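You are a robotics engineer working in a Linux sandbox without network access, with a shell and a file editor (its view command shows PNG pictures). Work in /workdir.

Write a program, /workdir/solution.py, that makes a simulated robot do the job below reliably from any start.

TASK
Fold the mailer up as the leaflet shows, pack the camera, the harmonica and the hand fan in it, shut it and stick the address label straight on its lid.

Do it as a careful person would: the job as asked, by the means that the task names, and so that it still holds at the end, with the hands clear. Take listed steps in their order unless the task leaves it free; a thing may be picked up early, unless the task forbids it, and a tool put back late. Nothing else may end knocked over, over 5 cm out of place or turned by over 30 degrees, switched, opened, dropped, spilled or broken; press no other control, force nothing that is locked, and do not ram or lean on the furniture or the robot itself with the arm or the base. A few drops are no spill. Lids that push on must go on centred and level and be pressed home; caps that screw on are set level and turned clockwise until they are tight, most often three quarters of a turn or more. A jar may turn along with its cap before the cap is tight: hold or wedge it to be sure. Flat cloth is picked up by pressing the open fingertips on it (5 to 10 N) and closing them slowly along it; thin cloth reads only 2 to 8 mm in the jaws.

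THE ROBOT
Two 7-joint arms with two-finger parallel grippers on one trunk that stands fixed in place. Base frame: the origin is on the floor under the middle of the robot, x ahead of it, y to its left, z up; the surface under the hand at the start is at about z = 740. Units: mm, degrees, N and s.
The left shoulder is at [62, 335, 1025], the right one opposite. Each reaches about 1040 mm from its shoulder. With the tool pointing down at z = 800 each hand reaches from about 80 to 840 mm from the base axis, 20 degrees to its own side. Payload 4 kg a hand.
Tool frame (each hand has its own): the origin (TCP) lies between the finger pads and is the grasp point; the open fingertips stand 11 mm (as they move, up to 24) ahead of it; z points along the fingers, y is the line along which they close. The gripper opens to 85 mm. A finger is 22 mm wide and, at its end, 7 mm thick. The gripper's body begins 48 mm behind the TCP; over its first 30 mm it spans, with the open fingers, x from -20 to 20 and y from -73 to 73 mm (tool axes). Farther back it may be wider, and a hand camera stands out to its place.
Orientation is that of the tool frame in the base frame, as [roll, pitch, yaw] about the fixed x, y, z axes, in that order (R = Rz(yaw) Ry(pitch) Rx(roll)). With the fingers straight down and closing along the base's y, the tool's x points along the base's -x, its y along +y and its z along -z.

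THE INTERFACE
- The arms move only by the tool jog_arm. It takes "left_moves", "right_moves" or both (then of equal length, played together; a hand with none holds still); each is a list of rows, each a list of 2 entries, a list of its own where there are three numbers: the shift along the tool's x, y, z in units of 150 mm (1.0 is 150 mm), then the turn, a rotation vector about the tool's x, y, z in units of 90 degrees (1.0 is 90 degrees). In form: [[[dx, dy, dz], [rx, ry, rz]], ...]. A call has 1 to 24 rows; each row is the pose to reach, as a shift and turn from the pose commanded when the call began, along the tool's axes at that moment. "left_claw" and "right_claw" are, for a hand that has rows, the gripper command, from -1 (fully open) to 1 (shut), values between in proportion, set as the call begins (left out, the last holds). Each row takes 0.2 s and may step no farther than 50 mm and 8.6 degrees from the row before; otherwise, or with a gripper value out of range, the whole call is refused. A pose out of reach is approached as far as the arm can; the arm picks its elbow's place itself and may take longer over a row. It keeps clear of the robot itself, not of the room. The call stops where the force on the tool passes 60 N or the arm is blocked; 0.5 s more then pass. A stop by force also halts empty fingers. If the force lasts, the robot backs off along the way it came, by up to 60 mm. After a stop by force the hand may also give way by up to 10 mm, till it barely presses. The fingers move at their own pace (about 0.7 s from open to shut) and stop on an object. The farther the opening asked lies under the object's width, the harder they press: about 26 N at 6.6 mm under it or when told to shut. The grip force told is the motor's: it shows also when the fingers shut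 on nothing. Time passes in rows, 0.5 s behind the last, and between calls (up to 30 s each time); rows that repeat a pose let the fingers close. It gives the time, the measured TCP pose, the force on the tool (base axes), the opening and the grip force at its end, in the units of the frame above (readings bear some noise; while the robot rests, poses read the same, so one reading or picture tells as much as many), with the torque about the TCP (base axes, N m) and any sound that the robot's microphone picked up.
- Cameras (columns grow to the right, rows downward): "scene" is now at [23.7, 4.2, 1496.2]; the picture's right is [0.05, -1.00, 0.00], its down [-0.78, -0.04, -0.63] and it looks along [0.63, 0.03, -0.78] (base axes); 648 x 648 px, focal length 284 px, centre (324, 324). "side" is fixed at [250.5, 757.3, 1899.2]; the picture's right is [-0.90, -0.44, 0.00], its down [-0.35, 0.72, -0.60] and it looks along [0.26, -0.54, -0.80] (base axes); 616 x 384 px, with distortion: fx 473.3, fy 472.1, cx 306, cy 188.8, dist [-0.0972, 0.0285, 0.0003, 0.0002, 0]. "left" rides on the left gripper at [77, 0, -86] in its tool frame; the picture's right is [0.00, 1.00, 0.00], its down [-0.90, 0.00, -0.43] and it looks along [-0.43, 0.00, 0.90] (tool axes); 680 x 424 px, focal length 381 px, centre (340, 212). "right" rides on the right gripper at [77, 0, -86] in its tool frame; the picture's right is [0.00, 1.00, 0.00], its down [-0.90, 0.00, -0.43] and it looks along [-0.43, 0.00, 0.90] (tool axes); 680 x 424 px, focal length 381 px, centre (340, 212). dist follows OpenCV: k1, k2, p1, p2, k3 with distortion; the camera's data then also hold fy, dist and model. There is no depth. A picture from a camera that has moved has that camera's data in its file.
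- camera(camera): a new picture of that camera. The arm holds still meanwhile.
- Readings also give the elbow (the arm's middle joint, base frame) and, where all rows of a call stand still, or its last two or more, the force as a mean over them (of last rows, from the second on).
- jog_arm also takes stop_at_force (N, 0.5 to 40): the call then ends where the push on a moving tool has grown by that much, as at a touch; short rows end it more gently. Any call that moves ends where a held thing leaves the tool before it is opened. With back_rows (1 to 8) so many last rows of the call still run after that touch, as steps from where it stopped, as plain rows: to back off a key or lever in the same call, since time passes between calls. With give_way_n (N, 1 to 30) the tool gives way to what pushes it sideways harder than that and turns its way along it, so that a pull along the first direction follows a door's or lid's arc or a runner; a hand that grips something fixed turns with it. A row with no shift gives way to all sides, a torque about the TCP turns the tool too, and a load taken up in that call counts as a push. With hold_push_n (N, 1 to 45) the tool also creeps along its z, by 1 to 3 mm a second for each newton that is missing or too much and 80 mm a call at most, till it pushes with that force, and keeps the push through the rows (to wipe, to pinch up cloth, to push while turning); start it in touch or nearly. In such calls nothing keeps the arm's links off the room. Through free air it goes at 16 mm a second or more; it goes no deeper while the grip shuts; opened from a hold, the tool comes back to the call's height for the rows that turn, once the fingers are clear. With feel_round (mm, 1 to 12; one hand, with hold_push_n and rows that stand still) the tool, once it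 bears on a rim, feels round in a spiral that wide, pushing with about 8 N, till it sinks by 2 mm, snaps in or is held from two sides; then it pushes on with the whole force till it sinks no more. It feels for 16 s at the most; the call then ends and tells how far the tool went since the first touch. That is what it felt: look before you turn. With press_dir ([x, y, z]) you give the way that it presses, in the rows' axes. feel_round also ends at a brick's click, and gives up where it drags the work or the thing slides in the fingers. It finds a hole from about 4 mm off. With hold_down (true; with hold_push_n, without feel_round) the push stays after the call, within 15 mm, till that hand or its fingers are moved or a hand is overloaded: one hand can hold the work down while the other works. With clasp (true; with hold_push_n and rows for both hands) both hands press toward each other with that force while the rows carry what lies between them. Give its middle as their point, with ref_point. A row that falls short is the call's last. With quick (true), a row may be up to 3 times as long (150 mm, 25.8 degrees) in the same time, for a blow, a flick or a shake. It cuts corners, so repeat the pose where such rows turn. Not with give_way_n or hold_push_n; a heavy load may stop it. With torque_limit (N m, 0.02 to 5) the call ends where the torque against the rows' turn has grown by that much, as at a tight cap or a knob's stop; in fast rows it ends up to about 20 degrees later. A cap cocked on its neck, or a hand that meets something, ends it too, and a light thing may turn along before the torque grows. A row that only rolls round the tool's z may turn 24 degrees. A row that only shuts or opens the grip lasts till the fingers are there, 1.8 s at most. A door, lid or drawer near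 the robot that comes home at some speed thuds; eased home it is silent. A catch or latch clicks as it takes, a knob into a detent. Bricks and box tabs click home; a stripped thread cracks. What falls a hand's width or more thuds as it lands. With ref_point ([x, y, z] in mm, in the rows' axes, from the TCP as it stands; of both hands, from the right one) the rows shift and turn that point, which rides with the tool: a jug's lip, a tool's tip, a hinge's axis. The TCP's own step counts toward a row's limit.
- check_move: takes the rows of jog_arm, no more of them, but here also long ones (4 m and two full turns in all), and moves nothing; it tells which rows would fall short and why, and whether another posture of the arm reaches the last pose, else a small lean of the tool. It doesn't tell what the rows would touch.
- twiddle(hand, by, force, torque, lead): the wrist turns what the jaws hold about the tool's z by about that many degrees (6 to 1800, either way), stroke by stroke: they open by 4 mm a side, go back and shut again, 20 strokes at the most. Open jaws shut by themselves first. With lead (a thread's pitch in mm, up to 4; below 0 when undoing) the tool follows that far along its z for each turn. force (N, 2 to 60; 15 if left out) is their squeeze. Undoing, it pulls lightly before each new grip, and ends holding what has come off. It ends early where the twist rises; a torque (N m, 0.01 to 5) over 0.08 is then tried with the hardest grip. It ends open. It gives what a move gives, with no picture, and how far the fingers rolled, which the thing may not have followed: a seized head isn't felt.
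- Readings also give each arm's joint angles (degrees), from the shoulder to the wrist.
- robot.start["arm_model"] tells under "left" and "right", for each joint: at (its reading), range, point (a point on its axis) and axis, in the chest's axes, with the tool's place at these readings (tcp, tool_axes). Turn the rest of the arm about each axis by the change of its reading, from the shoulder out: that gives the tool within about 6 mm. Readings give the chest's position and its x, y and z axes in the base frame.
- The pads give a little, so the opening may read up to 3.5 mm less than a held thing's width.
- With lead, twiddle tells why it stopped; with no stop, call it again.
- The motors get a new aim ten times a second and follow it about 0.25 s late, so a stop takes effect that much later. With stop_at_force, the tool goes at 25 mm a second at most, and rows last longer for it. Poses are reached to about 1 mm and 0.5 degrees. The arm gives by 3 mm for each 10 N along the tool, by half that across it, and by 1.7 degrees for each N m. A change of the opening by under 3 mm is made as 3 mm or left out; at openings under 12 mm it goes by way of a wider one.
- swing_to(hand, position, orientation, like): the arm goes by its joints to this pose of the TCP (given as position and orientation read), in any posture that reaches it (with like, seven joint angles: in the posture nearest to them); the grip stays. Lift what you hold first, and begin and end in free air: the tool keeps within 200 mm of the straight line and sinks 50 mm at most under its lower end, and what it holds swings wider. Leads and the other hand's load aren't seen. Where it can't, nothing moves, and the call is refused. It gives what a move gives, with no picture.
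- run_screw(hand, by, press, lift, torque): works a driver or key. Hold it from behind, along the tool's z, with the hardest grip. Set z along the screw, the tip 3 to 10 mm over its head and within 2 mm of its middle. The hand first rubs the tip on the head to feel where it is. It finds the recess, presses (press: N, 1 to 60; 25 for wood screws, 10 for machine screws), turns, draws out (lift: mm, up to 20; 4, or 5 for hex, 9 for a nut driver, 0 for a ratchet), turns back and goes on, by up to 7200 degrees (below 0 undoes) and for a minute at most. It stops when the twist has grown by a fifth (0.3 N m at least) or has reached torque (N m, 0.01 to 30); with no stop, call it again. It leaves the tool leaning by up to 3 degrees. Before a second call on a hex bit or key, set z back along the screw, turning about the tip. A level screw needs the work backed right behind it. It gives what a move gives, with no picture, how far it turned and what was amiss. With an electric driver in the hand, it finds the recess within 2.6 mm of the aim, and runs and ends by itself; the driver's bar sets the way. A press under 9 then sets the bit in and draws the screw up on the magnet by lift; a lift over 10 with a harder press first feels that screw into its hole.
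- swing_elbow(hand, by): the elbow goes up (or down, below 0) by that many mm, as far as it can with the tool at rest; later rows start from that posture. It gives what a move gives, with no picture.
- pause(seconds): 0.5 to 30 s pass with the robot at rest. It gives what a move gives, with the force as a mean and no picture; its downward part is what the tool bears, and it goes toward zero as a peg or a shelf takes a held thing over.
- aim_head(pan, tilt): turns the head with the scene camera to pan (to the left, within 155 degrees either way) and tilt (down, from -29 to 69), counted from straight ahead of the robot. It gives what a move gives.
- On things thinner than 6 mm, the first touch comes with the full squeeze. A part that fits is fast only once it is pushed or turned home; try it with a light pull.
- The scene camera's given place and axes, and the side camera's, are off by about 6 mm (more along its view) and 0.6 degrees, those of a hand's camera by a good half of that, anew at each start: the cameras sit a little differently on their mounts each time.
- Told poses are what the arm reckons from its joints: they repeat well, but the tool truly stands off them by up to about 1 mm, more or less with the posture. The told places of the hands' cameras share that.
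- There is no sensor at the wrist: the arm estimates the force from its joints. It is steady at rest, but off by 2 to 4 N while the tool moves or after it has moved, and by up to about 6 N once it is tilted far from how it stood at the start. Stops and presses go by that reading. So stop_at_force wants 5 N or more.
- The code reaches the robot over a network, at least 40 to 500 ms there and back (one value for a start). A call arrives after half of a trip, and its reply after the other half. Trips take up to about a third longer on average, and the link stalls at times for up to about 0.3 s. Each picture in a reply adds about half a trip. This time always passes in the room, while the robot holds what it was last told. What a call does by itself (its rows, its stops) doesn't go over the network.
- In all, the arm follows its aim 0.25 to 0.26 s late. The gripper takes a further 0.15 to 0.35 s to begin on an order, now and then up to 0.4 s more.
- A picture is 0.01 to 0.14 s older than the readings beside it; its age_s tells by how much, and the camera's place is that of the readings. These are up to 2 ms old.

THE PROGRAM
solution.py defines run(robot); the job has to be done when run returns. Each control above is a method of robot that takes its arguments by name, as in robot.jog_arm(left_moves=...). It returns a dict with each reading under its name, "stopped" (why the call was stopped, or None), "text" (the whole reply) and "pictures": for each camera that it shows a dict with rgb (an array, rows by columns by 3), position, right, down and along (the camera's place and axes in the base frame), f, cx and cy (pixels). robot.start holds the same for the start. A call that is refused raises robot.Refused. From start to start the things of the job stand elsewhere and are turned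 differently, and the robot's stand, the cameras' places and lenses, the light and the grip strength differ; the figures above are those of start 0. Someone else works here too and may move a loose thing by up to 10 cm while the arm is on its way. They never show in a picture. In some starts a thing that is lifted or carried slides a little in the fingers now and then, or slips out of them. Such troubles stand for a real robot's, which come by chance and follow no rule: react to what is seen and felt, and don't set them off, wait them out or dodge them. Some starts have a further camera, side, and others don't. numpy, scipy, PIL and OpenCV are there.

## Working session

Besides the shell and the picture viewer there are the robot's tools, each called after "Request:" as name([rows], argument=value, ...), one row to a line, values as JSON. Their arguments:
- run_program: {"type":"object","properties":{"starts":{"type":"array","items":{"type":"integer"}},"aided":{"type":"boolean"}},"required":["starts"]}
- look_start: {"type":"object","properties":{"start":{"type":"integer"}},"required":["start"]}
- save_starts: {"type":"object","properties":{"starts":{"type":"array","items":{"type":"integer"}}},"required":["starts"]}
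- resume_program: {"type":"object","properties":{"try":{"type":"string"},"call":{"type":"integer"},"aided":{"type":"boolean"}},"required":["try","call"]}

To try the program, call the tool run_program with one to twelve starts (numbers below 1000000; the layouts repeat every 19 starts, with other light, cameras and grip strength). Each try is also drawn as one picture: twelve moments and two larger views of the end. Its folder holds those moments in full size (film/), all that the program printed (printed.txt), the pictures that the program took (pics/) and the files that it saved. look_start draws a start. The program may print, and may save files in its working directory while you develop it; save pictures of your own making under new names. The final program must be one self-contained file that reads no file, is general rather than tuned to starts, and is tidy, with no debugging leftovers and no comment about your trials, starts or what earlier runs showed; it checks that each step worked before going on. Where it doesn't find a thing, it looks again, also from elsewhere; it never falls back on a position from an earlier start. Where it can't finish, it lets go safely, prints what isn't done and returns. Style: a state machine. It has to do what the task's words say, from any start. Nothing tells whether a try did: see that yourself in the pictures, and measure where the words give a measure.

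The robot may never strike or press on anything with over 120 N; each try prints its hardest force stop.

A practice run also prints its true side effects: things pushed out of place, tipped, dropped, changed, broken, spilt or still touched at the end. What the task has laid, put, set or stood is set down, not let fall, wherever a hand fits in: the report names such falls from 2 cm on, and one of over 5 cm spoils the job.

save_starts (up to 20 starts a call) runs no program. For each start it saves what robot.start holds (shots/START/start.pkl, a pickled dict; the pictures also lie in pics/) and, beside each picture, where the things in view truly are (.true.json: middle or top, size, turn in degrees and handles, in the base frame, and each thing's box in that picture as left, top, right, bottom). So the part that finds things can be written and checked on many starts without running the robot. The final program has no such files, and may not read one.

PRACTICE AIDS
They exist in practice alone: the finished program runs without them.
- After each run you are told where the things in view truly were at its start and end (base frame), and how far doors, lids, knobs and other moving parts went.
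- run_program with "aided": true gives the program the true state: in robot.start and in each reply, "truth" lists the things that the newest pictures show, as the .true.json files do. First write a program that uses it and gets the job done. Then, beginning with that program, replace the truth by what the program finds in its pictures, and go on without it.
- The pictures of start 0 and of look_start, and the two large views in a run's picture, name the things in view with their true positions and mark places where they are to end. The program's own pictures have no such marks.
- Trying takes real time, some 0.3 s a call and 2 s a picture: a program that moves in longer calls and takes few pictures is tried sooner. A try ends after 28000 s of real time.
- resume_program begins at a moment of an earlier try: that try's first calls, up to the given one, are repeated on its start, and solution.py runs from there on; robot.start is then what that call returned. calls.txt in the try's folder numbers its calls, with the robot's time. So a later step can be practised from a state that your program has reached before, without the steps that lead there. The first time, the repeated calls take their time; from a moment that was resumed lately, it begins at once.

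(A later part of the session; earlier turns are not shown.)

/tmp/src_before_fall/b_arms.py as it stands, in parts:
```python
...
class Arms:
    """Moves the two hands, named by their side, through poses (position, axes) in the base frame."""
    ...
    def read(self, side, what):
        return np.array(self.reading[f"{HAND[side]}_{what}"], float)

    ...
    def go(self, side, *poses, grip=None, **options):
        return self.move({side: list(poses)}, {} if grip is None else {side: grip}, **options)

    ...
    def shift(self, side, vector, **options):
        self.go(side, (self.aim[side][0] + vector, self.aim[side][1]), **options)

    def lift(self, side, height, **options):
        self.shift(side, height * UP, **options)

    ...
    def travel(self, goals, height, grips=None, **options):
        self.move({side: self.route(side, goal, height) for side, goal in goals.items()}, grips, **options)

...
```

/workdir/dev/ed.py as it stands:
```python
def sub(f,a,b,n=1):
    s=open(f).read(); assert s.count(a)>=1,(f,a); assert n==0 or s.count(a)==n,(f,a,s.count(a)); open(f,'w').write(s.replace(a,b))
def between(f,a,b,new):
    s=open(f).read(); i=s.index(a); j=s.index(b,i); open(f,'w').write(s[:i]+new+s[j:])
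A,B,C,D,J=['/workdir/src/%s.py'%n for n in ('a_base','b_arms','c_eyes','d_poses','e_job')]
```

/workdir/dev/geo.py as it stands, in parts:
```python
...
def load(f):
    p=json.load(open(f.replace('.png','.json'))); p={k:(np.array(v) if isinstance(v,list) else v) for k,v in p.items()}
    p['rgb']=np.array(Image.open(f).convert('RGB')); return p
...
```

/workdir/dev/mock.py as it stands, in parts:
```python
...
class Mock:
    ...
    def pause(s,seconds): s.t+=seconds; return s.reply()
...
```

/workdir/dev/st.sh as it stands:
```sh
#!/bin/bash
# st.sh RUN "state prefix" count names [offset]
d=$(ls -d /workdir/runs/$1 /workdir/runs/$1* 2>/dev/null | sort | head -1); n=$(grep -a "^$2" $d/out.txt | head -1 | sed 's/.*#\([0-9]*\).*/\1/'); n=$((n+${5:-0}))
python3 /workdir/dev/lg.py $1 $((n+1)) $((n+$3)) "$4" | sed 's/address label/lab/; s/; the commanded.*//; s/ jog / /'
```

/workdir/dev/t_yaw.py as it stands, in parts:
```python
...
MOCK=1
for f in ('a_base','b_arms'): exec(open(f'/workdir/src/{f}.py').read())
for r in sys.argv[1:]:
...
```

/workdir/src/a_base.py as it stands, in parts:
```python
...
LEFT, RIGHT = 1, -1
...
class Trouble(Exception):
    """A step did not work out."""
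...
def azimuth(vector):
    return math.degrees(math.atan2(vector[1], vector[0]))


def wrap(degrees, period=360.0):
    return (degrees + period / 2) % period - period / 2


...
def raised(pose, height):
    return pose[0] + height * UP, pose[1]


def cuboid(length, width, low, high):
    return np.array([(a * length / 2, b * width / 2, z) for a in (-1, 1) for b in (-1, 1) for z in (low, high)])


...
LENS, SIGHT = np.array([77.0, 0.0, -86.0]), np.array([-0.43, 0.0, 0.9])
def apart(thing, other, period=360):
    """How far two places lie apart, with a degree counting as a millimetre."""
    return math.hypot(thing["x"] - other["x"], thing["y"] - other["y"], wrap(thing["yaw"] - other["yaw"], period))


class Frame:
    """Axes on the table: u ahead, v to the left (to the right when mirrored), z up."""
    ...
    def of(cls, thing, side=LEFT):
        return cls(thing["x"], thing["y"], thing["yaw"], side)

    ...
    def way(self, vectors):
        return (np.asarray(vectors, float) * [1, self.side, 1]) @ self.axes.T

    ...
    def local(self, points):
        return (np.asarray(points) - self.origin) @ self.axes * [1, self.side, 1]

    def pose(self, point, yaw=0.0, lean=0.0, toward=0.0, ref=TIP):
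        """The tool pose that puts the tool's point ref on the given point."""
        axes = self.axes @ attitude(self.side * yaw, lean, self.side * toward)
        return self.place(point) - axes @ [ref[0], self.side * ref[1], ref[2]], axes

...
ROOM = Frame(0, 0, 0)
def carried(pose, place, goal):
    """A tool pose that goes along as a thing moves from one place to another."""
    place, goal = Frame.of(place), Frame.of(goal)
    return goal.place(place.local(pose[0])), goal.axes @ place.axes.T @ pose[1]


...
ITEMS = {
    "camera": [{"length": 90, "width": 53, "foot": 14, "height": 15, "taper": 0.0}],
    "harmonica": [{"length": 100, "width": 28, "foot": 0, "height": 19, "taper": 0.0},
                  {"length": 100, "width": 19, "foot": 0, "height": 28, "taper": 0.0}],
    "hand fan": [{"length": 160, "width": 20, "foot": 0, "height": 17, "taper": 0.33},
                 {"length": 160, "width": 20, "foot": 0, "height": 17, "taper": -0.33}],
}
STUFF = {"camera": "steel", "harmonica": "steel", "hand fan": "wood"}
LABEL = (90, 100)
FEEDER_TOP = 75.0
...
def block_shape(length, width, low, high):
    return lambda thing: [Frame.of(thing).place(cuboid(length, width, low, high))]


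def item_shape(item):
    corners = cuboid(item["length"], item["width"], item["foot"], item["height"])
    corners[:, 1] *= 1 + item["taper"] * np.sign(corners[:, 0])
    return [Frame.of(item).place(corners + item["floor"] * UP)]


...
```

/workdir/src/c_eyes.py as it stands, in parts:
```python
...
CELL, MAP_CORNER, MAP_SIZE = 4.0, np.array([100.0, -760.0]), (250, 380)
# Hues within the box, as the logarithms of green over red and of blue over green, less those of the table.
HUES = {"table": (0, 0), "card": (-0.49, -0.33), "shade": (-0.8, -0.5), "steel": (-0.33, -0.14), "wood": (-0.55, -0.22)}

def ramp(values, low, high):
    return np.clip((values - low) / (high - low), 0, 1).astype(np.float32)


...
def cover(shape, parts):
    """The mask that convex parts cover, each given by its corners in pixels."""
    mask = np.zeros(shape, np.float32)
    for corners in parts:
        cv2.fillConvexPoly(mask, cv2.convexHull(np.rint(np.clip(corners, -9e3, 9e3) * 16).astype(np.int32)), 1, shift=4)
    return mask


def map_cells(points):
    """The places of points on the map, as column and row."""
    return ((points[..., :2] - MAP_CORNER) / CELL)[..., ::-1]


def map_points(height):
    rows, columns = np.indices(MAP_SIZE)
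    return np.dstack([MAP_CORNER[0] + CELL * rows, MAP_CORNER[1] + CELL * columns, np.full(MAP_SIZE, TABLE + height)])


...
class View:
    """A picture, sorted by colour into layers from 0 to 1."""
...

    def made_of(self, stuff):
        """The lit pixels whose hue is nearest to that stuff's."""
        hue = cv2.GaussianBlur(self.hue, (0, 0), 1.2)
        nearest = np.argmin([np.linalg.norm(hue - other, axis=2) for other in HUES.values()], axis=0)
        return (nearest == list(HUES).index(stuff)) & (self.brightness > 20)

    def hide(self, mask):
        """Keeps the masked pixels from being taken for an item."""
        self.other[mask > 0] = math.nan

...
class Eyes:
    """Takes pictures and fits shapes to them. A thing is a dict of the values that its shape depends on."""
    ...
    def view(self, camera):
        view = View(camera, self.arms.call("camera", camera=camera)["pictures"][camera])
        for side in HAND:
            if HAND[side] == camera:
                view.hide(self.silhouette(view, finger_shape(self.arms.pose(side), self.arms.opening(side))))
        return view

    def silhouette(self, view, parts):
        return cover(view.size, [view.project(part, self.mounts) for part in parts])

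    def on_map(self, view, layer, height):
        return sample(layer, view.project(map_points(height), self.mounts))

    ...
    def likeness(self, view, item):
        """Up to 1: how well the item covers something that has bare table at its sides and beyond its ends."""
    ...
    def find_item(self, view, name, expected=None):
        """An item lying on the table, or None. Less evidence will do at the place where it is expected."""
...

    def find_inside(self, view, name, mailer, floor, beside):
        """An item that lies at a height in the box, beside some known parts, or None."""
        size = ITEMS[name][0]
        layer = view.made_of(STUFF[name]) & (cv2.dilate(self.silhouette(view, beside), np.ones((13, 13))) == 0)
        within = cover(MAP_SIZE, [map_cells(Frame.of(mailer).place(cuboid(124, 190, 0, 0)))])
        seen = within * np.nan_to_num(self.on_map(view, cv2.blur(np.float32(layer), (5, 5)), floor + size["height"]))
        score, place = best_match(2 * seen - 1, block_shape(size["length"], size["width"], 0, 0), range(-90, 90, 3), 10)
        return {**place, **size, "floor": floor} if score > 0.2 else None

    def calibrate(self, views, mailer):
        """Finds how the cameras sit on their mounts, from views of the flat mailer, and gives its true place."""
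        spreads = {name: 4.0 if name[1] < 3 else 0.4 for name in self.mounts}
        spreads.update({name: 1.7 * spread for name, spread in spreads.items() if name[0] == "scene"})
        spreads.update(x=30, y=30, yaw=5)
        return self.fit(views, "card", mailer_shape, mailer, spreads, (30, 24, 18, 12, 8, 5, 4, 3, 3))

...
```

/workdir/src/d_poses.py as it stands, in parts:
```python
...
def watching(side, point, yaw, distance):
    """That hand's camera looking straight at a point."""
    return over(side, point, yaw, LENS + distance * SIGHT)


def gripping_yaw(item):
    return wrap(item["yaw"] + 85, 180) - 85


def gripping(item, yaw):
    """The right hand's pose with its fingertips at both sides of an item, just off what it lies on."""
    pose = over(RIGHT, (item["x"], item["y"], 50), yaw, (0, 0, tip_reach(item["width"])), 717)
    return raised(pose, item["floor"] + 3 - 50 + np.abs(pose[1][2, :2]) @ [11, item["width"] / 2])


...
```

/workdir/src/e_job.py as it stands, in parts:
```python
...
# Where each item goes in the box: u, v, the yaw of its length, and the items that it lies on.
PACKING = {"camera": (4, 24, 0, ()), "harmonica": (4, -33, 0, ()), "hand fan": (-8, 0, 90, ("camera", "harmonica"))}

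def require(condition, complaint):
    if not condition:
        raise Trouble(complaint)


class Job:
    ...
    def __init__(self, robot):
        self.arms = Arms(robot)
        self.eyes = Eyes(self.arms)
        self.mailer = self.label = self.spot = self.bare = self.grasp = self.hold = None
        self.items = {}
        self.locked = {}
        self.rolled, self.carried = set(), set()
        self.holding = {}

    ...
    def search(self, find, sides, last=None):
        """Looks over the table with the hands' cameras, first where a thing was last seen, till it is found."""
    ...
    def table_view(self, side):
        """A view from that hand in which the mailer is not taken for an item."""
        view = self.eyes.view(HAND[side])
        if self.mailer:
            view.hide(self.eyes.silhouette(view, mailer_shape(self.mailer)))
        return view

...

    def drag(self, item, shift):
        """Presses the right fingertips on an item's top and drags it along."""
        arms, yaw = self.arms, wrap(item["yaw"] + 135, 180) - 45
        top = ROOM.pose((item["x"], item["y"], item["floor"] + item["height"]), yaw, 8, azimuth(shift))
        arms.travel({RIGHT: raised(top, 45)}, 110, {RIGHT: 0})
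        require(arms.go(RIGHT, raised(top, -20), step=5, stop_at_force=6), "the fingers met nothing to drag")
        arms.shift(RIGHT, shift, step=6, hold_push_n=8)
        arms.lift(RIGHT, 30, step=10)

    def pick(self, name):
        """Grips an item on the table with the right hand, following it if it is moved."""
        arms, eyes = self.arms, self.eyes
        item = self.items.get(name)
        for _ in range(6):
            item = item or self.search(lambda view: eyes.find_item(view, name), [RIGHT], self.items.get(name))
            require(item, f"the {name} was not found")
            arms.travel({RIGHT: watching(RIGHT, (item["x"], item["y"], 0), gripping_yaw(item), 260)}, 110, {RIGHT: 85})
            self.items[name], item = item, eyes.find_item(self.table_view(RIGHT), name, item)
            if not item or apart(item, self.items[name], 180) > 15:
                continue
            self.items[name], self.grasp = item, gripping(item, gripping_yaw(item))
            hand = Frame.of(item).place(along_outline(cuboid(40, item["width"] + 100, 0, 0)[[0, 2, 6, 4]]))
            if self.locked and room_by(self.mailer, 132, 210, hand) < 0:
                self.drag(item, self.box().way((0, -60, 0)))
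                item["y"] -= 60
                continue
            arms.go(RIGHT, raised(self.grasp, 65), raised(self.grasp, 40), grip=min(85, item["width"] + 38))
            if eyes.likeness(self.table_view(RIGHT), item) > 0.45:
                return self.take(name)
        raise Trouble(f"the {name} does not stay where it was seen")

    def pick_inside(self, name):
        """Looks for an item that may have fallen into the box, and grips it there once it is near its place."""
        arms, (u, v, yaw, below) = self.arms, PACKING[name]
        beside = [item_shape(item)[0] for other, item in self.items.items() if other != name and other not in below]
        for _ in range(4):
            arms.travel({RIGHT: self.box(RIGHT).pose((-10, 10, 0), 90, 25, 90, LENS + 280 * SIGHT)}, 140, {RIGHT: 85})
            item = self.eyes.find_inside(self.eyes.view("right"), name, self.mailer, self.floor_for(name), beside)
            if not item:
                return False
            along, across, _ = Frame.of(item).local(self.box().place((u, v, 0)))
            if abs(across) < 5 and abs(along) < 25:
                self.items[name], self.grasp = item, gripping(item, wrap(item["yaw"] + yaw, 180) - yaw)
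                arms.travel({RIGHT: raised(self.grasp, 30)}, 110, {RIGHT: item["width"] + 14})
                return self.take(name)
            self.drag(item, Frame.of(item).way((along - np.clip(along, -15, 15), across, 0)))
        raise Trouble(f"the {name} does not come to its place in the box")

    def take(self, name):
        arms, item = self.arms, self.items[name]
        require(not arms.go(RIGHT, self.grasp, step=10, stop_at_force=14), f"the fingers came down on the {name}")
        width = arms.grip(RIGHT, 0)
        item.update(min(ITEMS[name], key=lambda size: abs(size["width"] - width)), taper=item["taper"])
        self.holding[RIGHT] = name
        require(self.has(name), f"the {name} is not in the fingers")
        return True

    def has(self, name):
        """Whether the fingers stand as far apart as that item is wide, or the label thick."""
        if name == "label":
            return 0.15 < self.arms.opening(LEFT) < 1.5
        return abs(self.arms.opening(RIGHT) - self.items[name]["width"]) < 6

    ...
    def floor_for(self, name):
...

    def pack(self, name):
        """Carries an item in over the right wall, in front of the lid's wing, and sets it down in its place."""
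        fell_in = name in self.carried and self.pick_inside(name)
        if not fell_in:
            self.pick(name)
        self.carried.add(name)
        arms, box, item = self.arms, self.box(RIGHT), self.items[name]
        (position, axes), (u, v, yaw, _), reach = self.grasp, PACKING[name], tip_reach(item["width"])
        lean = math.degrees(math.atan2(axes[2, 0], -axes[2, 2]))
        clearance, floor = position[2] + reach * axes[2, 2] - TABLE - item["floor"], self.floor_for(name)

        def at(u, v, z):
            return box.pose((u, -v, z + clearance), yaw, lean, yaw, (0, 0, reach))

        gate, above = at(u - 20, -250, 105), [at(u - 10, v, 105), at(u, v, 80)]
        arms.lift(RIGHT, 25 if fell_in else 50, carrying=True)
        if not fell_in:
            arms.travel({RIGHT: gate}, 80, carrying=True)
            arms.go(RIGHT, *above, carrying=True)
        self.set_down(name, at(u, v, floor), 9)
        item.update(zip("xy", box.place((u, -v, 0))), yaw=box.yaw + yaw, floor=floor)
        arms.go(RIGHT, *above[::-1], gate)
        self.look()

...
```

```bash
cd /workdir; grep -av '^  #' $(ls -d runs/* | tail -1)/out.txt
```

```text
pack the camera #248 t556
  trouble camera -160 #272 injected | era[-13, -147, 10] y0 t0
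    drag [ -13. -146.] -1 by [ -1. -60.]
      -> era[-16, -205, 10] y9 t0
  OK camera -160 #306 era[2, 23, 13] y0 t0
  trouble camera -60 #349 injected | era[-10, -42, 13] y-1 t0
    drag [-10. -40.] -3 by [ 3. 64.]
      -> era[-4, 20, 13] y8 t0
  OK camera -60 #374 era[4, 24, 13] y-3 t0
  trouble camera 20 #417 injected | era[-9, 29, 13] y3 t0
    drag [12. 33.] 3 by [ 0. -8.]
      -> era[-6, 25, 13] y2 t0
  OK camera 20 #441 era[-17, 24, 13] y-1 t0
pack the harmonica #443 t953
  trouble harmonica -135 #467 injected | era[-16, 25, 13] y-1 t0 ica[-10, -132, 9] y-5 t0
    drag [ -11. -131.] -6 by [ -1. -60.]
      -> era[-16, 25, 13] y-1 t0 ica[-12, -187, 9] y-3 t0
  OK harmonica -135 #501 era[-17, 25, 13] y0 t0 ica[4, -34, 12] y0 t0
  trouble harmonica -70 #544 injected | era[-17, 23, 13] y0 t0 ica[-6, -70, 12] y-8 t0
    drag [ -9. -67.] -3 by [ 2. 34.]
      -> era[-17, 23, 13] y0 t0 ica[-7, -42, 12] y-17 t0
    drag [  2. -38.] -18 by [2. 5.]
      -> era[-17, 23, 13] y0 t0 ica[-6, -40, 12] y-16 t0
    drag [ 10. -42.] -18 by [2. 7.]
      -> era[-16, 23, 13] y0 t0 ica[-4, -39, 12] y-16 t0
    drag [  2. -38.] -18 by [2. 5.]
      -> era[-16, 23, 13] y0 t0 ica[-3, -37, 12] y-16 t0
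  trouble harmonica -70 #591 the harmonica does not come to its place in the box | era[-17, 23, 13] y0 t0 ica[-5, -37, 12] y-16 t0
  OK harmonica -70 #607 era[-17, 26, 13] y1 t0 ica[-9, -33, 12] y0 t0
  trouble harmonica -33 #650 injected | era[-17, 24, 13] y2 t0 ica[-4, -25, 12] y1 t0
    drag [  4. -23.] 3 by [  1. -10.]
      -> era[-17, 23, 13] y2 t0 ica[-3, -31, 12] y0 t0
  trouble harmonica -33 #676 the fingers came down on the harmonica | era[-16, 25, 13] y2 t0 ica[-3, -31, 12] y0 t0
    drag [ -4. -27.] -3 by [-0. -6.]
      -> era[-16, 25, 13] y2 t0 ica[-5, -37, 12] y0 t0
  trouble harmonica -33 #702 the fingers came down on the harmonica | era[-16, 25, 13] y2 t0 ica[-5, -35, 12] y1 t0
  OK harmonica -33 #718 era[-15, 24, 13] y3 t0 ica[-11, -33, 12] y1 t0
pack the hand fan #720 t1462
  trouble hand fan 0 #744 injected | era[-15, 24, 13] y3 t0 ica[-11, -33, 12] y1 t0 fan[-18, -5, 31] y85 t1
    drag [-19.  -3.] 84 by [10. -1.]
      -> era[-15, 24, 13] y3 t0 ica[-11, -33, 12] y1 t0 fan[-10, -6, 31] y84 t1
  OK hand fan 0 #768 era[-16, 24, 13] y3 t0 ica[-12, -33, 12] y1 t0 fan[-9, 1, 31] y89 t0
  trouble hand fan -40 #811 injected | era[-16, 24, 13] y3 t0 ica[-12, -33, 12] y1 t0 fan[-29, 3, 31] y-87 t8
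  trouble hand fan -40 #850 the hand fan was not found | era[-16, 25, 13] y2 t0 ica[-11, -33, 12] y0 t0 fan[-29, 3, 31] y-85 t7
    drag [-31.   6.] -81 by [23.  4.]
      -> era[-16, 25, 13] y2 t0 ica[-11, -33, 12] y0 t0 fan[-15, 5, 31] y-85 t0
    drag [-16.   4.] -78 by [7. 2.]
      -> era[-16, 25, 13] y2 t0 ica[-11, -33, 12] y0 t0 fan[-12, 4, 31] y-81 t0
  OK hand fan -40 #884 era[-16, 24, 13] y2 t0 ica[-12, -33, 12] y0 t0 fan[-8, -9, 31] y-89 t1
  trouble hand fan -190 #927 injected | era[-17, 25, 13] y2 t0 ica[-12, -32, 12] y0 t0 fan[-27, -175, 44] y89 t27
  trouble hand fan -190 #975 the hand fan does not stay where it was seen | era[-17, 26, 13] y2 t0 ica[-13, -32, 12] y0 t0 fan[-34, -177, 44] y83 t27
  trouble hand fan -190 #1020 the hand fan was not found | era[-17, 26, 13] y2 t0 ica[-13, -31, 12] y0 t0 fan[-34, -176, 44] y83 t27
  trouble hand fan -190 #1068 the hand fan does not stay where it was seen | era[-17, 26, 13] y2 t0 ica[-13, -32, 12] y0 t0 fan[-34, -176, 44] y83 t27
  trouble hand fan -190 #1116 the hand fan does not stay where it was seen | era[-17, 26, 13] y2 t0 ica[-13, -32, 12] y0 t0 fan[-34, -177, 44] y83 t27
```

```bash
cd /workdir; ls runs/086_start7 runs/105_start47 | grep -v ck_; grep -rl "let fall" runs --include=* 2>/dev/null | head; tail -3 runs/086_start7/printed.txt; dev/st.sh 086_start7 "pack the harmonica" 14 harmonica | cut -c1-220
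```

```text
runs/086_start7:
calls.txt
film
film.png
log.jsonl
out.txt
pics
printed.txt
solution.py

runs/105_start47:
calls.txt
film
film.png
log.jsonl
out.txt
pics
printed.txt
solution.py
  #330 [459 -18 2.0] err -0 -0 1 lid=-11 Rwing=7
Stopped because the harmonica is not in the fingers. Not done: pack the harmonica, pack the hand fan, fold the right wing, fold th
FAILS ['pack the harmonica: stopped in row 5 (right hand): the held thing left the tool; the comma', 'pack the harmonica: the harmonica is not in the fingers', 'pack the harmonica: the harmonica is not in the fingers', 'pack the harmonica: the harmonica is not in the fingers']
256 R(-17 -289 137) w85.2 f(-1 -1 -1) M(1 -0 1 -1) harmonica(-38 -317 9 -123) 
258 R(-38 -316 49) w66.4 f(-0 1 -0) M(1 -0 1 -1) harmonica(-38 -317 9 -123) 
260 R(-37 -317 10) w66.4 f(-2 2 -1) M(1 -0 1 -1) harmonica(-38 -317 9 -123) 
261 R(-37 -317 3) w28.1 f(-2 1 -1) M(1 -0 1 -1) harmonica(-38 -317 9 -123) 
262 R(-37 -316 53) w28.1 f(-3 1 -0) M(1 -0 1 -1) harmonica(-38 -317 60 -123) 
263 R(-39 -250 109) w28.1 f(-1 0 -1) M(1 -0 1 -1) harmonica(-38 -249 115 0) 
264 R(-17 -42 108) w0.0 f(-2 -0 0) M(1 -0 1 -1) harmonica(-19 -119 9 0) heard: thud stopped in row 5 (right hand): the held thing left the tool
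265 L(-27 261 354) w0.0 f(-0 -0 1) M(1 -0 1 -1) harmonica(-19 -119 9 0) 
266 R(-17 -41 108) w30.0 f(-3 0 -0) M(1 -0 1 -1) harmonica(-19 -119 9 0) 
267 R(-17 -41 178) w30.0 f(-2 1 -1) M(1 -0 1 -1) harmonica(-19 -119 9 0) 
268 L(-23 462 301) w0.0 f(0 -1 -1) M(1 -0 1 -1) harmonica(-19 -119 9 0) 
269 swi L(-23 462 300) w0.0 f(1 -2 2) M(1 -0 1 -1) harmonica(-19 -119 9 0) 
```

```bash
cd /workdir; cat > solution.py <<'E'
def run(robot):
    robot.pause(seconds=2)
E
sed -n 262,270p runs/086_start7/calls.txt | cut -c1-150
```

```text
262 491.5 s jog_arm
263 495.7 s jog_arm
264 497.1 s jog_arm
265 498.5 s jog_arm
266 499.9 s jog_arm
267 501.3 s jog_arm
268 503.4 s jog_arm
269 504.6 s swing_to
270 508.1 s jog_arm
```

Request:
resume_program(try="086_start7", call=267)

```text
start 7: the program ran to its end; ended at 504 s after 1 calls; force stops 0; side effects: left harmonica was dropped, not set down; harmonica was let fall 10 cm into its place; picture: runs/106_start7/film.png
truly, at the start (base frame, mm): mailer middle [448.0, 117.0, 741.0], turned -150.0 degrees; camera middle [310.0, -281.0, 750.0], turned 32.0 degrees; mailer inside top [450.0, 113.0, 743.0], turned -150.0 degrees; harmonica middle [423.0, -309.0, 749.0], turned -123.0 degrees; hand fan middle [588.0, -410.0, 748.0], turned 93.0 degrees; address label middle [444.0, 424.0, 815.0], turned -84.0 degrees; mailer left outer wall middle [567.0, 186.0, 741.0], turned to 0.0 degrees (shut 90.0, open 0.0); mailer left front ear middle [511.0, 265.0, 741.0], turned to -0.0 degrees (shut 90.0, open 0.0); mailer left wall top middle [600.0, 205.0, 741.0], turned to 0.0 degrees (shut 90.0, open 0.0); mailer front wall middle [399.0, 201.0, 741.0], turned to 0.0 degrees (shut 90.0, open 0.0); mailer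 left inner wall middle [632.0, 223.0, 741.0], turned to 0.0 degrees (shut 90.0, open 0.0); mailer left back ear middle [608.0, 97.0, 741.0], turned to 0.0 degrees (shut 90.0, open 0.0); mailer right lid wing middle [444.0, -112.0, 741.0], turned to 0.0 degrees (shut 90.0, open 0.0); mailer tuck flap middle [593.0, -133.0, 741.0], turned to -0.0 degrees (shut 90.0, open 0.0); mailer back wall middle [497.0, 31.0, 741.0], turned to -0.0 degrees (shut 90.0, open 0.0); mailer lid middle [546.0, -53.0, 741.0], turned to -0.0 degrees (shut 90.0, open 0.0)
truly, at the end (base frame, mm): mailer middle [462.0, 8.0, 741.0], turned -91.0 degrees; camera middle [466.0, 32.0, 753.0], turned 180.0 degrees; mailer inside top [466.0, 8.0, 743.0], turned -91.0 degrees; harmonica middle [442.0, -111.0, 749.0], turned 0.0 degrees; hand fan middle [588.0, -410.0, 748.0], turned 93.0 degrees; address label middle [444.0, 424.0, 815.0], turned -84.0 degrees; mailer tuck flap middle [560.0, 7.0, 963.0], turned to -0.3 degrees (shut 90.0, open 0.0); mailer lid middle [540.0, 7.0, 872.0], turned to -11.4 degrees (shut 90.0, open 0.0); mailer right lid wing middle [537.0, -110.0, 873.0], turned to 5.2 degrees (shut 90.0, open 0.0); mailer right wall top middle [461.0, -92.0, 810.0], turned to 91.1 degrees (shut 90.0, open 0.0); mailer right inner wall middle [461.0, -88.0, 776.0], turned to 88.3 degrees (shut 90.0, open 0.0); mailer front wall middle [398.0, 9.0, 776.0], turned to 89.8 degrees (shut 90.0, open 0.0); mailer right outer wall middle [461.0, -95.0, 776.0], turned to 89.6 degrees (shut 90.0, open 0.0); mailer right front ear middle [425.0, -92.0, 775.0], turned to 89.6 degrees (shut 90.0, open 0.0); mailer right back ear middle [496.0, -92.0, 775.0], turned to 89.6 degrees (shut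 90.0, open 0.0); mailer back wall middle [526.0, 8.0, 776.0], turned to 89.2 degrees (shut 90.0, open 0.0)
truly, parts that move: mailer left outer wall turns from 90 (shut) to 0 (open) degrees: 0 at the start, 0 to 90.4 on the way, 89.6 at the end; mailer left front ear turns from 90 (shut) to 0 (open) degrees: -0 at the start, -78.5 to 167.6 on the way, 89.6 at the end; mailer left wall top turns from 90 (shut) to 0 (open) degrees: 0 at the start, -1.2 to 98.8 on the way, 87.9 at the end; mailer front wall turns from 90 (shut) to 0 (open) degrees: 0 at the start, 0 to 161.4 on the way, 89.8 at the end; mailer left inner wall turns from 90 (shut) to 0 (open) degrees: 0 at the start, 0 to 108 on the way, 91.5 at the end; mailer left back ear turns from 90 (shut) to 0 (open) degrees: 0 at the start, -2.7 to 90 on the way, 89.6 at the end; mailer right lid wing turns from 90 (shut) to 0 (open) degrees: 0 at the start, 0 to 20.1 on the way, 5.2 at the end; mailer tuck flap turns from 90 (shut) to 0 (open) degrees: -0 at the start, -0.3 to -0 on the way, -0.3 at the end
```

```bash
cd /workdir; cp dev/x.py dev/drops.py; cat >> dev/x.py <<'E'
DROPS={'camera':[-215],'harmonica':[-45],'hand fan':[0]}
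_lift=Arms.lift
def _l(self,side,h,**k):
    if h==25 and k.get('carrying') and JOB[0].holding.get(RIGHT)=='harmonica': h=95
    _lift(self,side,h,**k)
Arms.lift=_l
E
python3 dev/b.py 100_start47,100_start49,100_start53,100_start55 "pack the camera" x=x stop="fold the right wing"
```

```text
resume 100_start47 call 248 pack the camera
resume 100_start49 call 244 pack the camera
resume 100_start53 call 247 pack the camera
resume 100_start55 call 247 pack the camera
```

Request:
resume_program(try="100_start47", call=248, aided=true)

```text
start 47: the program ran to its end; ended at 970 s after 231 calls; force stops 0; side effects: left harmonica was dropped, not set down; harmonica was let fall 10 cm into its place; picture: runs/107_start47/film.png
truly, at the start (base frame, mm): mailer middle [411.0, 51.0, 741.0], turned -120.0 degrees; camera middle [404.0, -245.0, 750.0], turned 15.0 degrees; mailer inside top [415.0, 49.0, 743.0], turned -120.0 degrees; harmonica middle [358.0, -389.0, 749.0], turned -28.0 degrees; hand fan middle [677.0, -355.0, 748.0], turned 20.0 degrees; address label middle [401.0, 359.0, 815.0], turned -80.0 degrees; mailer right lid wing middle [522.0, -149.0, 741.0], turned to 0.0 degrees (shut 90.0, open 0.0); mailer back wall middle [497.0, 2.0, 741.0], turned to -0.0 degrees (shut 90.0, open 0.0); mailer left outer wall middle [480.0, 171.0, 741.0], turned to 0.0 degrees (shut 90.0, open 0.0); mailer left back ear middle [560.0, 114.0, 741.0], turned to 0.0 degrees (shut 90.0, open 0.0); mailer right back ear middle [431.0, -109.0, 741.0], turned to 0.0 degrees (shut 90.0, open 0.0); mailer front wall middle [326.0, 100.0, 741.0], turned to 0.0 degrees (shut 90.0, open 0.0); mailer left wall top middle [499.0, 204.0, 741.0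], turned to 0.0 degrees (shut 90.0, open 0.0); mailer left front ear middle [391.0, 211.0, 741.0], turned to -0.0 degrees (shut 90.0, open 0.0); mailer lid middle [580.0, -47.0, 741.0], turned to -0.0 degrees (shut 90.0, open 0.0); mailer left inner wall middle [518.0, 236.0, 741.0], turned to 0.0 degrees (shut 90.0, open 0.0)
truly, at the end (base frame, mm): mailer middle [458.0, 4.0, 741.0], turned -91.0 degrees; camera middle [464.0, 27.0, 753.0], turned 178.0 degrees; mailer inside top [462.0, 4.0, 743.0], turned -91.0 degrees; harmonica middle [455.0, -25.0, 757.0], turned 0.0 degrees; hand fan middle [677.0, -355.0, 748.0], turned 20.0 degrees; address label middle [401.0, 359.0, 815.0], turned -80.0 degrees; mailer right lid wing middle [531.0, -116.0, 873.0], turned to 5.6 degrees (shut 90.0, open 0.0); mailer left lid wing middle [539.0, 120.0, 872.0], turned to 0.8 degrees (shut 90.0, open 0.0); mailer tuck flap middle [556.0, 2.0, 963.0], turned to -0.9 degrees (shut 90.0, open 0.0); mailer left wall top middle [461.0, 104.0, 810.0], turned to 92.9 degrees (shut 90.0, open 0.0); mailer right wall top middle [456.0, -96.0, 811.0], turned to 90.3 degrees (shut 90.0, open 0.0); label feeder middle [438.0, 366.0, 777.0], turned -80.0 degrees; mailer left outer wall middle [461.0, 108.0, 776.0], turned to 89.6 degrees (shut 90.0, open 0.0); mailer right outer wall middle [456.0, -99.0, 776.0], turned to 89.6 degrees (shut 90.0, open 0.0); mailer left inner wall middle [461.0, 100.0, 776.0], turned to 86.5 degrees (shut 90.0, open 0.0); mailer lid middle [536.0, 2.0, 872.0], turned to -11.0 degrees (shut 90.0, open 0.0)
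truly, parts that move: mailer right lid wing turns from 90 (shut) to 0 (open) degrees: 0 at the start, 0 to 5.6 on the way, 5.6 at the end; mailer back wall turns from 90 (shut) to 0 (open) degrees: -0 at the start, -0 to 89.2 on the way, 89.2 at the end; mailer left outer wall turns from 90 (shut) to 0 (open) degrees: 0 at the start, 0 to 89.6 on the way, 89.6 at the end; mailer left back ear turns from 90 (shut) to 0 (open) degrees: 0 at the start, 0 to 89.6 on the way, 89.6 at the end; mailer right back ear turns from 90 (shut) to 0 (open) degrees: 0 at the start, 0 to 89.6 on the way, 89.6 at the end; mailer front wall turns from 90 (shut) to 0 (open) degrees: 0 at the start, 0 to 89.3 on the way, 89.3 at the end; mailer left wall top turns from 90 (shut) to 0 (open) degrees: 0 at the start, 0 to 92.9 on the way, 92.9 at the end; mailer left front ear turns from 90 (shut) to 0 (open) degrees: -0 at the start, -0 to 89.6 on the way, 89.6 at the end
  #477 [459 4 -1.2] err 1 -0 -0 lid=-10 Rwing=7 Linner=90(86)
  trouble harmonica -45 #477 the harmonica was not found | era[4, 24, 13] y0 t0 ica[-4, -29, 17] y1 t90
FAILS []
```

```bash
cd /workdir; grep -av '^  #' $(ls -d runs/* | tail -1)/out.txt
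```

```text
pack the camera #248 t556
  trouble camera -215 #272 injected | era[-17, -197, 10] y-1 t0
  OK camera -215 #295 era[4, 24, 13] y0 t0
pack the harmonica #297 t646
  trouble harmonica -45 #321 injected | era[4, 24, 13] y0 t0 ica[-4, -29, 17] y1 t90
  trouble harmonica -45 #360 the harmonica was not found | era[4, 24, 13] y0 t0 ica[-4, -28, 17] y1 t90
  trouble harmonica -45 #399 the harmonica was not found | era[4, 24, 13] y0 t0 ica[-4, -29, 17] y1 t90
  trouble harmonica -45 #438 the harmonica was not found | era[4, 24, 13] y0 t0 ica[-3, -29, 17] y1 t90
  trouble harmonica -45 #477 the harmonica was not found | era[4, 24, 13] y0 t0 ica[-4, -29, 17] y1 t90
```

```bash
cd /workdir; d=runs/107_start47; python3 - <<'E'
import json,glob,cv2,numpy as np
def tops(d):
    o=[]
    for f in sorted(glob.glob(d+'/pics/*right.json')):
        j=json.load(open(f))
        if j['along'][2]<-.995 and abs(j['position'][1])<40: o.append(f.replace('.json','.png'))
    return o
a=tops('runs/107_start47'); b=tops('runs/105_start47'); print(len(a),len(b))
I=[cv2.imread(f)[20:400,220:490] for f in a[1:2]+b[-16:-5]]
I=[np.uint8(255*(i/255)**.6) for i in I]
cv2.imwrite('v/a.png',np.vstack([np.hstack(I[:6]),np.hstack(I[6:12])]))
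print(a[1],b[-16:-5])
E
```

```text
5 32
runs/107_start47/pics/375_right.png ['runs/105_start47/pics/648_right.png', 'runs/105_start47/pics/664_right.png', 'runs/105_start47/pics/707_right.png', 'runs/105_start47/pics/715_right.png', 'runs/105_start47/pics/733_right.png', 'runs/105_start47/pics/741_right.png', 'runs/105_start47/pics/759_right.png', 'runs/105_start47/pics/801_right.png', 'runs/105_start47/pics/809_right.png', 'runs/105_start47/pics/825_right.png', 'runs/105_start47/pics/868_right.png']
```

View /workdir/v/a.png

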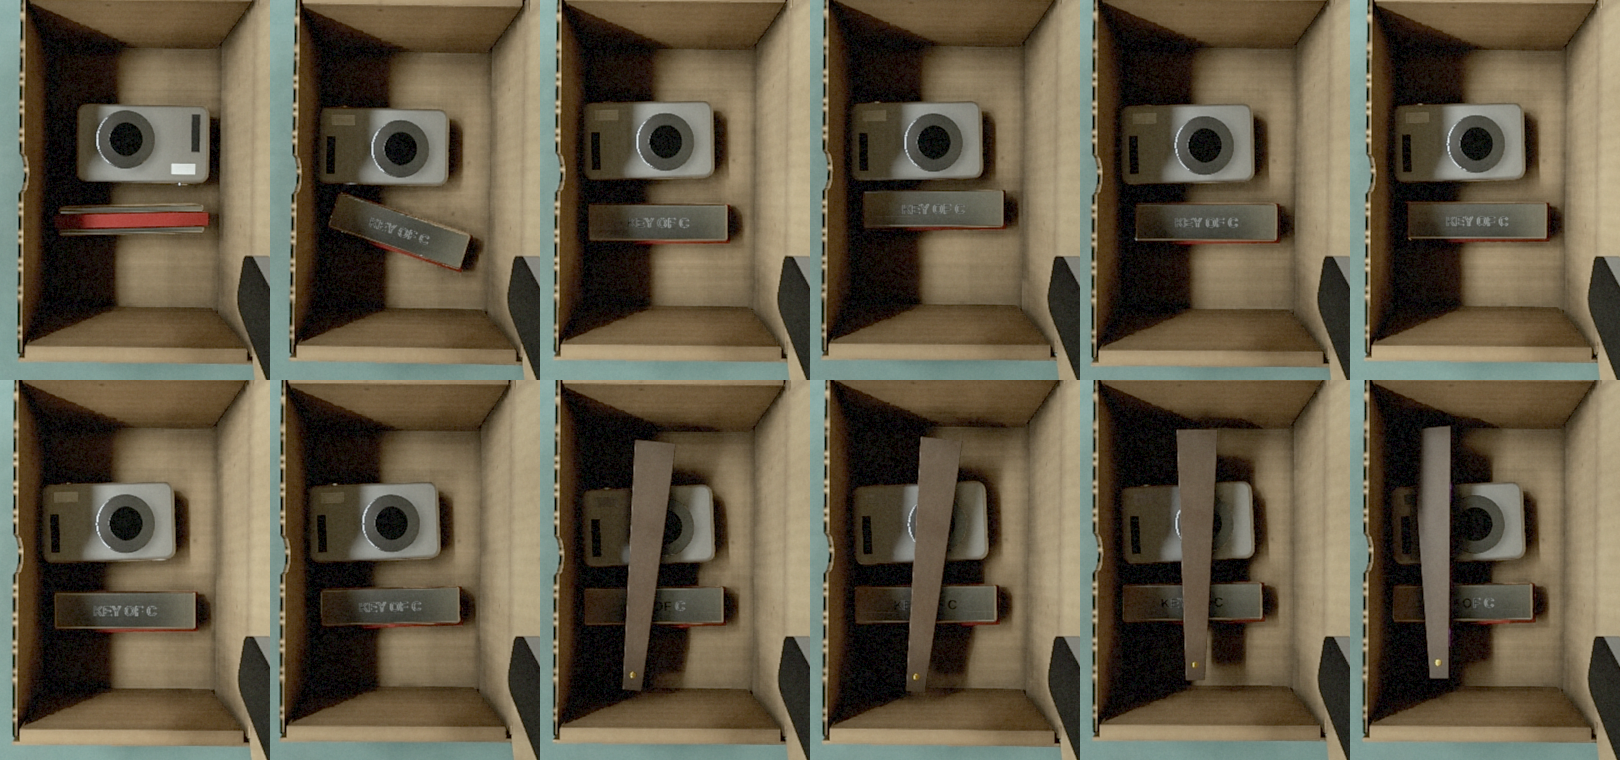

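```bash
cd /workdir; python3 - <<'E'
exec(open('dev/ed.py').read())
sub(A,'''STUFF = {"camera": "steel", "harmonica": "steel", "hand fan": "wood"}
''','')
between(C,'# Hues within','\n\ndef ramp','''# Hues in and near the box, as the logarithms of green over red and of blue over green, less those of the table.
HUES = {"table": (0, 0), "card": (-0.49, -0.33), "shade": (-0.8, -0.5),
        "steel": (-0.33, -0.14), "red": (-1.3, 0), "wood": (-0.55, -0.22)}
''')
between(C,'    def made_of(self, stuff):','    def hide(self, mask):','''    def made_of(self, *stuffs):
        """The lit pixels whose hue is nearest to that of one of these stuffs."""
        hue = cv2.GaussianBlur(self.hue, (0, 0), 1.2)
        nearest = np.argmin([np.linalg.norm(hue - other, axis=2) for other in HUES.values()], axis=0)
        return np.isin(list(HUES), stuffs)[nearest] & (self.brightness > 20)

''')
between(C,'    def find_inside(','    def calibrate(','''    def find_fallen(self, view, name, area, floor, others):
        """An item that lies at a height in an area, on or beside other parts, or None. Its near end may be in shade."""
        size = ITEMS[name][0]
        half = np.array([size["length"], size["width"]]) / 2
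        clear = cv2.dilate(self.silhouette(view, others), np.ones((13, 13))) == 0
        layer = cv2.blur(np.float32(view.made_of("steel", "red") & clear | view.made_of("wood")), (5, 5))
        seen = cover(MAP_SIZE, [map_cells(area)]) * np.nan_to_num(self.on_map(view, layer, floor + size["height"]))
        score, place = best_match(2 * seen - 1, block_shape(*2 * half, 0, 0), range(-90, 90, 3), 10)
        if score < 0.22:
            return None
        cells = Frame.of(place).local(map_points(0)[seen > 0.5])[:, :2]
        along, across = cells[np.all(np.abs(cells) < half + 6, axis=1)].T
        x, y, _ = Frame.of(place).place((along.max() + CELL / 2 - half[0], across.mean(), 0))
        return {**place, **size, "x": x, "y": y, "floor": floor}

''')
between(J,'    def drag(self, item, shift):','    def take(self, name):','''    def pick(self, name):
        """Grips an item on the table with the right hand, following it if it is moved."""
        arms, eyes = self.arms, self.eyes
        item = self.items.get(name)
        for _ in range(6):
            item = item or self.search(lambda view: eyes.find_item(view, name), [RIGHT], self.items.get(name))
            require(item, f"the {name} was not found")
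            arms.travel({RIGHT: watching(RIGHT, (item["x"], item["y"], 0), gripping_yaw(item), 260)}, 110, {RIGHT: 85})
            self.items[name], item = item, eyes.find_item(self.table_view(RIGHT), name, item)
            if item and apart(item, self.items[name], 180) < 15:
                self.items[name], self.grasp = item, gripping(item, gripping_yaw(item))
                arms.go(RIGHT, raised(self.grasp, 65), raised(self.grasp, 40), grip=min(85, item["width"] + 38))
                if eyes.likeness(self.table_view(RIGHT), item) > 0.45:
                    break
        else:
            raise Trouble(f"the {name} does not stay where it was seen")
        self.take(name)

    def see_fallen(self, name, v, width, floor):
        """Looks straight down for an item on a strip as long as the box, whose middle lies so far to the left."""
        box = self.box(RIGHT)
        self.arms.travel({RIGHT: box.pose((-10, 10 - v, 0), 90, 25, 90, LENS + 280 * SIGHT)}, 140, {RIGHT: 85})
        others = [item_shape(item)[0] for other, item in self.items.items() if other != name]
        strip = box.place(cuboid(124, width, 0, 0) - [0, v, 0])
        return self.eyes.find_fallen(self.eyes.view("right"), name, strip, floor, others)

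    def drag(self, item, shift):
        """Presses the right fingertips on an item's top and drags it along, a little farther as the arm gives."""
        arms, yaw = self.arms, wrap(item["yaw"] + 135, 180) - 135 + 90 * (abs(item["yaw"]) > 45) - 90
        yaw = wrap(item["yaw"] + 225, 180) - 135
        above, below = (ROOM.pose((item["x"], item["y"], z), yaw, 8, azimuth(shift)) for z in (90, 5))
        arms.travel({RIGHT: above}, 110, {RIGHT: 0})
        require(arms.go(RIGHT, below, step=5, stop_at_force=6), "the fingers met nothing to drag")
        arms.shift(RIGHT, shift * (1 + 4 / np.linalg.norm(shift)), step=6, hold_push_n=8)
        arms.lift(RIGHT, 30, step=10)

    def pick_inside(self, name):
        """Grips an item that fell into the box, once it is near its place, and tells whether there was one."""
        u, v, yaw, _ = PACKING[name]
        place = Frame(*self.box().place((u, v, 0))[:2], self.mailer["yaw"] + yaw)
        for _ in range(4):
            item = self.see_fallen(name, 0, 190, self.floor_for(name))
            if not item:
                return False
            along, across, _ = place.local(Frame.of(item).origin)
            if abs(across) < 5 and abs(along) < 25:
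                self.items[name], self.grasp = item, gripping(item, wrap(item["yaw"] + yaw, 180) - yaw)
                self.arms.travel({RIGHT: raised(self.grasp, 30)}, 110, {RIGHT: item["width"] + 14})
                self.take(name)
                return True
            self.drag(item, place.way((np.clip(along, -10, 10) - along, -across, 0)))
        raise Trouble(f"the {name} does not come to its place in the box")

    def clear_wall(self, name):
        """Drags an item that lies against the box's right wall to where the fingers fit round it."""
        item = self.see_fallen(name, -165, 110, 0)
        if item:
            self.drag(item, self.box().way((0, -70, 0)))
            self.items[name] = {**item, "y": item["y"] - 70}

''')
sub(J,'''        arms, yaw = self.arms, wrap(item["yaw"] + 135, 180) - 135 + 90 * (abs(item["yaw"]) > 45) - 90
        yaw = wrap(item["yaw"] + 225, 180) - 135
''','''        arms, yaw = self.arms, wrap(item["yaw"] + 225, 180) - 135
''')
sub(J,'''        require(self.has(name), f"the {name} is not in the fingers")
        return True
''','''        require(self.has(name), f"the {name} is not in the fingers")
''')
sub(J,'''        fell_in = name in self.carried and self.pick_inside(name)
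        if not fell_in:
            self.pick(name)
        self.carried.add(name)
''','''        again = name in self.begun
        self.begun.add(name)
        fell_in = again and self.pick_inside(name)
        if not fell_in:
            if again:
                self.clear_wall(name)
            self.pick(name)
''')
sub(J,'self.rolled, self.carried =','self.rolled, self.begun =')
sub(J,'''        arms.lift(RIGHT, 25 if fell_in else 50, carrying=True)
        if not fell_in:
            arms.travel({RIGHT: gate}, 80, carrying=True)
            arms.go(RIGHT, *above, carrying=True)
''','''        arms.lift(RIGHT, 50, carrying=True)
        if not fell_in:
            arms.travel({RIGHT: gate}, 80, carrying=True)
        arms.go(RIGHT, *above[fell_in:], carrying=True)
''')
sub(J,'"camera": (4, 24, 0, ()), "harmonica": (4, -33, 0, ())','"camera": (4, 25, 0, ()), "harmonica": (4, -35, 0, ())')
E
sed -i 's/carried/begun/g' dev/drops.py
cat > dev/t_fall.py <<'E'
import pickle,glob,time,sys,json
for f in ('a_base','b_arms','c_eyes'): exec(open(f'/workdir/src/{f}.py').read())
_b=best_match
def best_match(*a):
    r=_b(*a); S.append(round(r[0],2)); return r
for f in sorted(glob.glob('/workdir/runs/10[13]*/drop_*.pkl')):
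    D=pickle.load(open(f,'rb')); e=Eyes(None); e.mounts=D['mounts']; v=View('right',D['pic']); name=D['name']; t=D['truth'][name]; S=[]
    def part(n): c=D['truth'][n]; return item_shape({**ITEMS[n][0],'x':c['centre'][0],'y':c['centre'][1],'yaw':c['yaw'],'floor':3})
    names=list(ITEMS); k=names.index(name); area=Frame.of(D['mailer']).place(cuboid(124,190,0,0))
    p=e.find_fallen(v,name,area,22 if k==2 else 3,sum(map(part,names[:k]),[]))
    if k<2: e.find_fallen(v,names[k+1],area,22 if k==1 else 3,sum(map(part,names[:k+1]),[]))
    print(f.split('/')[-2][:3],name,S,np.round([p['x']-t['centre'][0],p['y']-t['centre'][1]]),round(wrap(p['yaw']-t['yaw'],180)))
E
python3 dev/t_fall.py; cp dev/drops.py dev/x.py; echo "DROPS={'camera':[-150,-50,20],'harmonica':[-125,-70,-45],'hand fan':[-190,-60,0]}" >> dev/x.py; python3 dev/b.py 100_start47,100_start49,100_start53,100_start55 "pack the camera" x=x stop="fold the right wing" >/dev/null
```

```text
101 camera [0.53, 0.04] [3. 1.] 4
101 hand fan [0.51] [ -3. -23.] -2
101 harmonica [0.36, 0.05] [-9.  6.] 0
103 camera [0.72, 0.04] [ 1. -0.] 0
103 hand fan [0.7] [-2.  1.] 1
103 harmonica [0.56, 0.05] [-4.  4.] 3
```

Request:
resume_program(try="100_start53", call=247, aided=true)

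```text
start 53: the program ran to its end; ended at 1310 s after 495 calls; force stops 0; side effects: left camera was dropped, not set down; left harmonica was dropped, not set down; camera was let fall 10 cm into its place; harmonica was let fall 8 cm into its place; picture: runs/108_start53/film.png
truly, at the start (base frame, mm): mailer middle [511.0, -111.0, 741.0], turned -75.0 degrees; camera middle [534.0, -526.0, 750.0], turned 28.0 degrees; mailer inside top [515.0, -110.0, 743.0], turned -75.0 degrees; harmonica middle [771.0, -255.0, 749.0], turned -160.0 degrees; hand fan middle [818.0, -376.0, 748.0], turned -127.0 degrees; address label middle [555.0, 316.0, 815.0], turned -71.0 degrees; mailer left front ear middle [384.0, -11.0, 741.0], turned to -0.0 degrees (shut 90.0, open 0.0); mailer left wall top middle [466.0, 60.0, 741.0], turned to 0.0 degrees (shut 90.0, open 0.0); mailer left inner wall middle [457.0, 96.0, 741.0], turned to 0.0 degrees (shut 90.0, open 0.0); mailer left outer wall middle [476.0, 23.0, 741.0], turned to 0.0 degrees (shut 90.0, open 0.0); mailer right inner wall middle [565.0, -317.0, 741.0], turned to 0.0 degrees (shut 90.0, open 0.0); mailer right front ear middle [449.0, -260.0, 741.0], turned to -0.0 degrees (shut 90.0, open 0.0); mailer right wall top middle [555.0, -281.0, 741.0], turned to 0.0 degrees (shut 90.0, open 0.0); mailer right outer wall middle [546.0, -244.0, 741.0], turned to 0.0 degrees (shut 90.0, open 0.0); mailer front wall middle [416.0, -135.0, 741.0], turned to 0.0 degrees (shut 90.0, open 0.0); mailer left back ear middle [572.0, 39.0, 741.0], turned to 0.0 degrees (shut 90.0, open 0.0)
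truly, at the end (base frame, mm): mailer middle [460.0, 17.0, 741.0], turned -91.0 degrees; camera middle [462.0, 34.0, 753.0], turned 179.0 degrees; mailer inside top [464.0, 17.0, 743.0], turned -91.0 degrees; harmonica middle [466.0, -14.0, 752.0], turned 1.0 degrees; hand fan middle [818.0, -376.0, 748.0], turned -127.0 degrees; address label middle [555.0, 316.0, 815.0], turned -71.0 degrees; mailer right lid wing middle [535.0, -102.0, 873.0], turned to 5.0 degrees (shut 90.0, open 0.0); mailer left lid wing middle [539.0, 134.0, 872.0], turned to 0.8 degrees (shut 90.0, open 0.0); mailer tuck flap middle [558.0, 16.0, 963.0], turned to -0.2 degrees (shut 90.0, open 0.0); mailer left wall top middle [461.0, 117.0, 811.0], turned to 89.7 degrees (shut 90.0, open 0.0); mailer right wall top middle [459.0, -84.0, 810.0], turned to 90.4 degrees (shut 90.0, open 0.0); mailer left outer wall middle [461.0, 120.0, 776.0], turned to 89.6 degrees (shut 90.0, open 0.0); mailer right outer wall middle [459.0, -87.0, 776.0], turned to 89.6 degrees (shut 90.0, open 0.0); mailer left inner wall middle [461.0, 113.0, 777.0], turned to 89.7 degrees (shut 90.0, open 0.0); mailer lid middle [538.0, 16.0, 872.0], turned to -11.8 degrees (shut 90.0, open 0.0); mailer right inner wall middle [459.0, -80.0, 776.0], turned to 89.0 degrees (shut 90.0, open 0.0)
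truly, parts that move: mailer left front ear turns from 90 (shut) to 0 (open) degrees: -0 at the start, -0 to 89.6 on the way, 89.6 at the end; mailer left wall top turns from 90 (shut) to 0 (open) degrees: 0 at the start, 0 to 89.8 on the way, 89.7 at the end; mailer left inner wall turns from 90 (shut) to 0 (open) degrees: 0 at the start, 0 to 89.7 on the way, 89.7 at the end; mailer left outer wall turns from 90 (shut) to 0 (open) degrees: 0 at the start, 0 to 89.6 on the way, 89.6 at the end; mailer right inner wall turns from 90 (shut) to 0 (open) degrees: 0 at the start, 0 to 89 on the way, 89 at the end; mailer right front ear turns from 90 (shut) to 0 (open) degrees: -0 at the start, -0 to 89.6 on the way, 89.6 at the end; mailer right wall top turns from 90 (shut) to 0 (open) degrees: 0 at the start, 0 to 90.5 on the way, 90.4 at the end; mailer right outer wall turns from 90 (shut) to 0 (open) degrees: 0 at the start, 0 to 89.6 on the way, 89.6 at the end
  #740 [460 17 -0.5] err 0 -0 0 lid=-13 Rwing=5
  trouble harmonica -125 #740 the fingers came down on the harmonica | era[2, 17, 13] y0 t0 ica[6, -31, 12] y1 t0
FAILS ['pack the harmonica: the fingers came down on the harmonica']
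```

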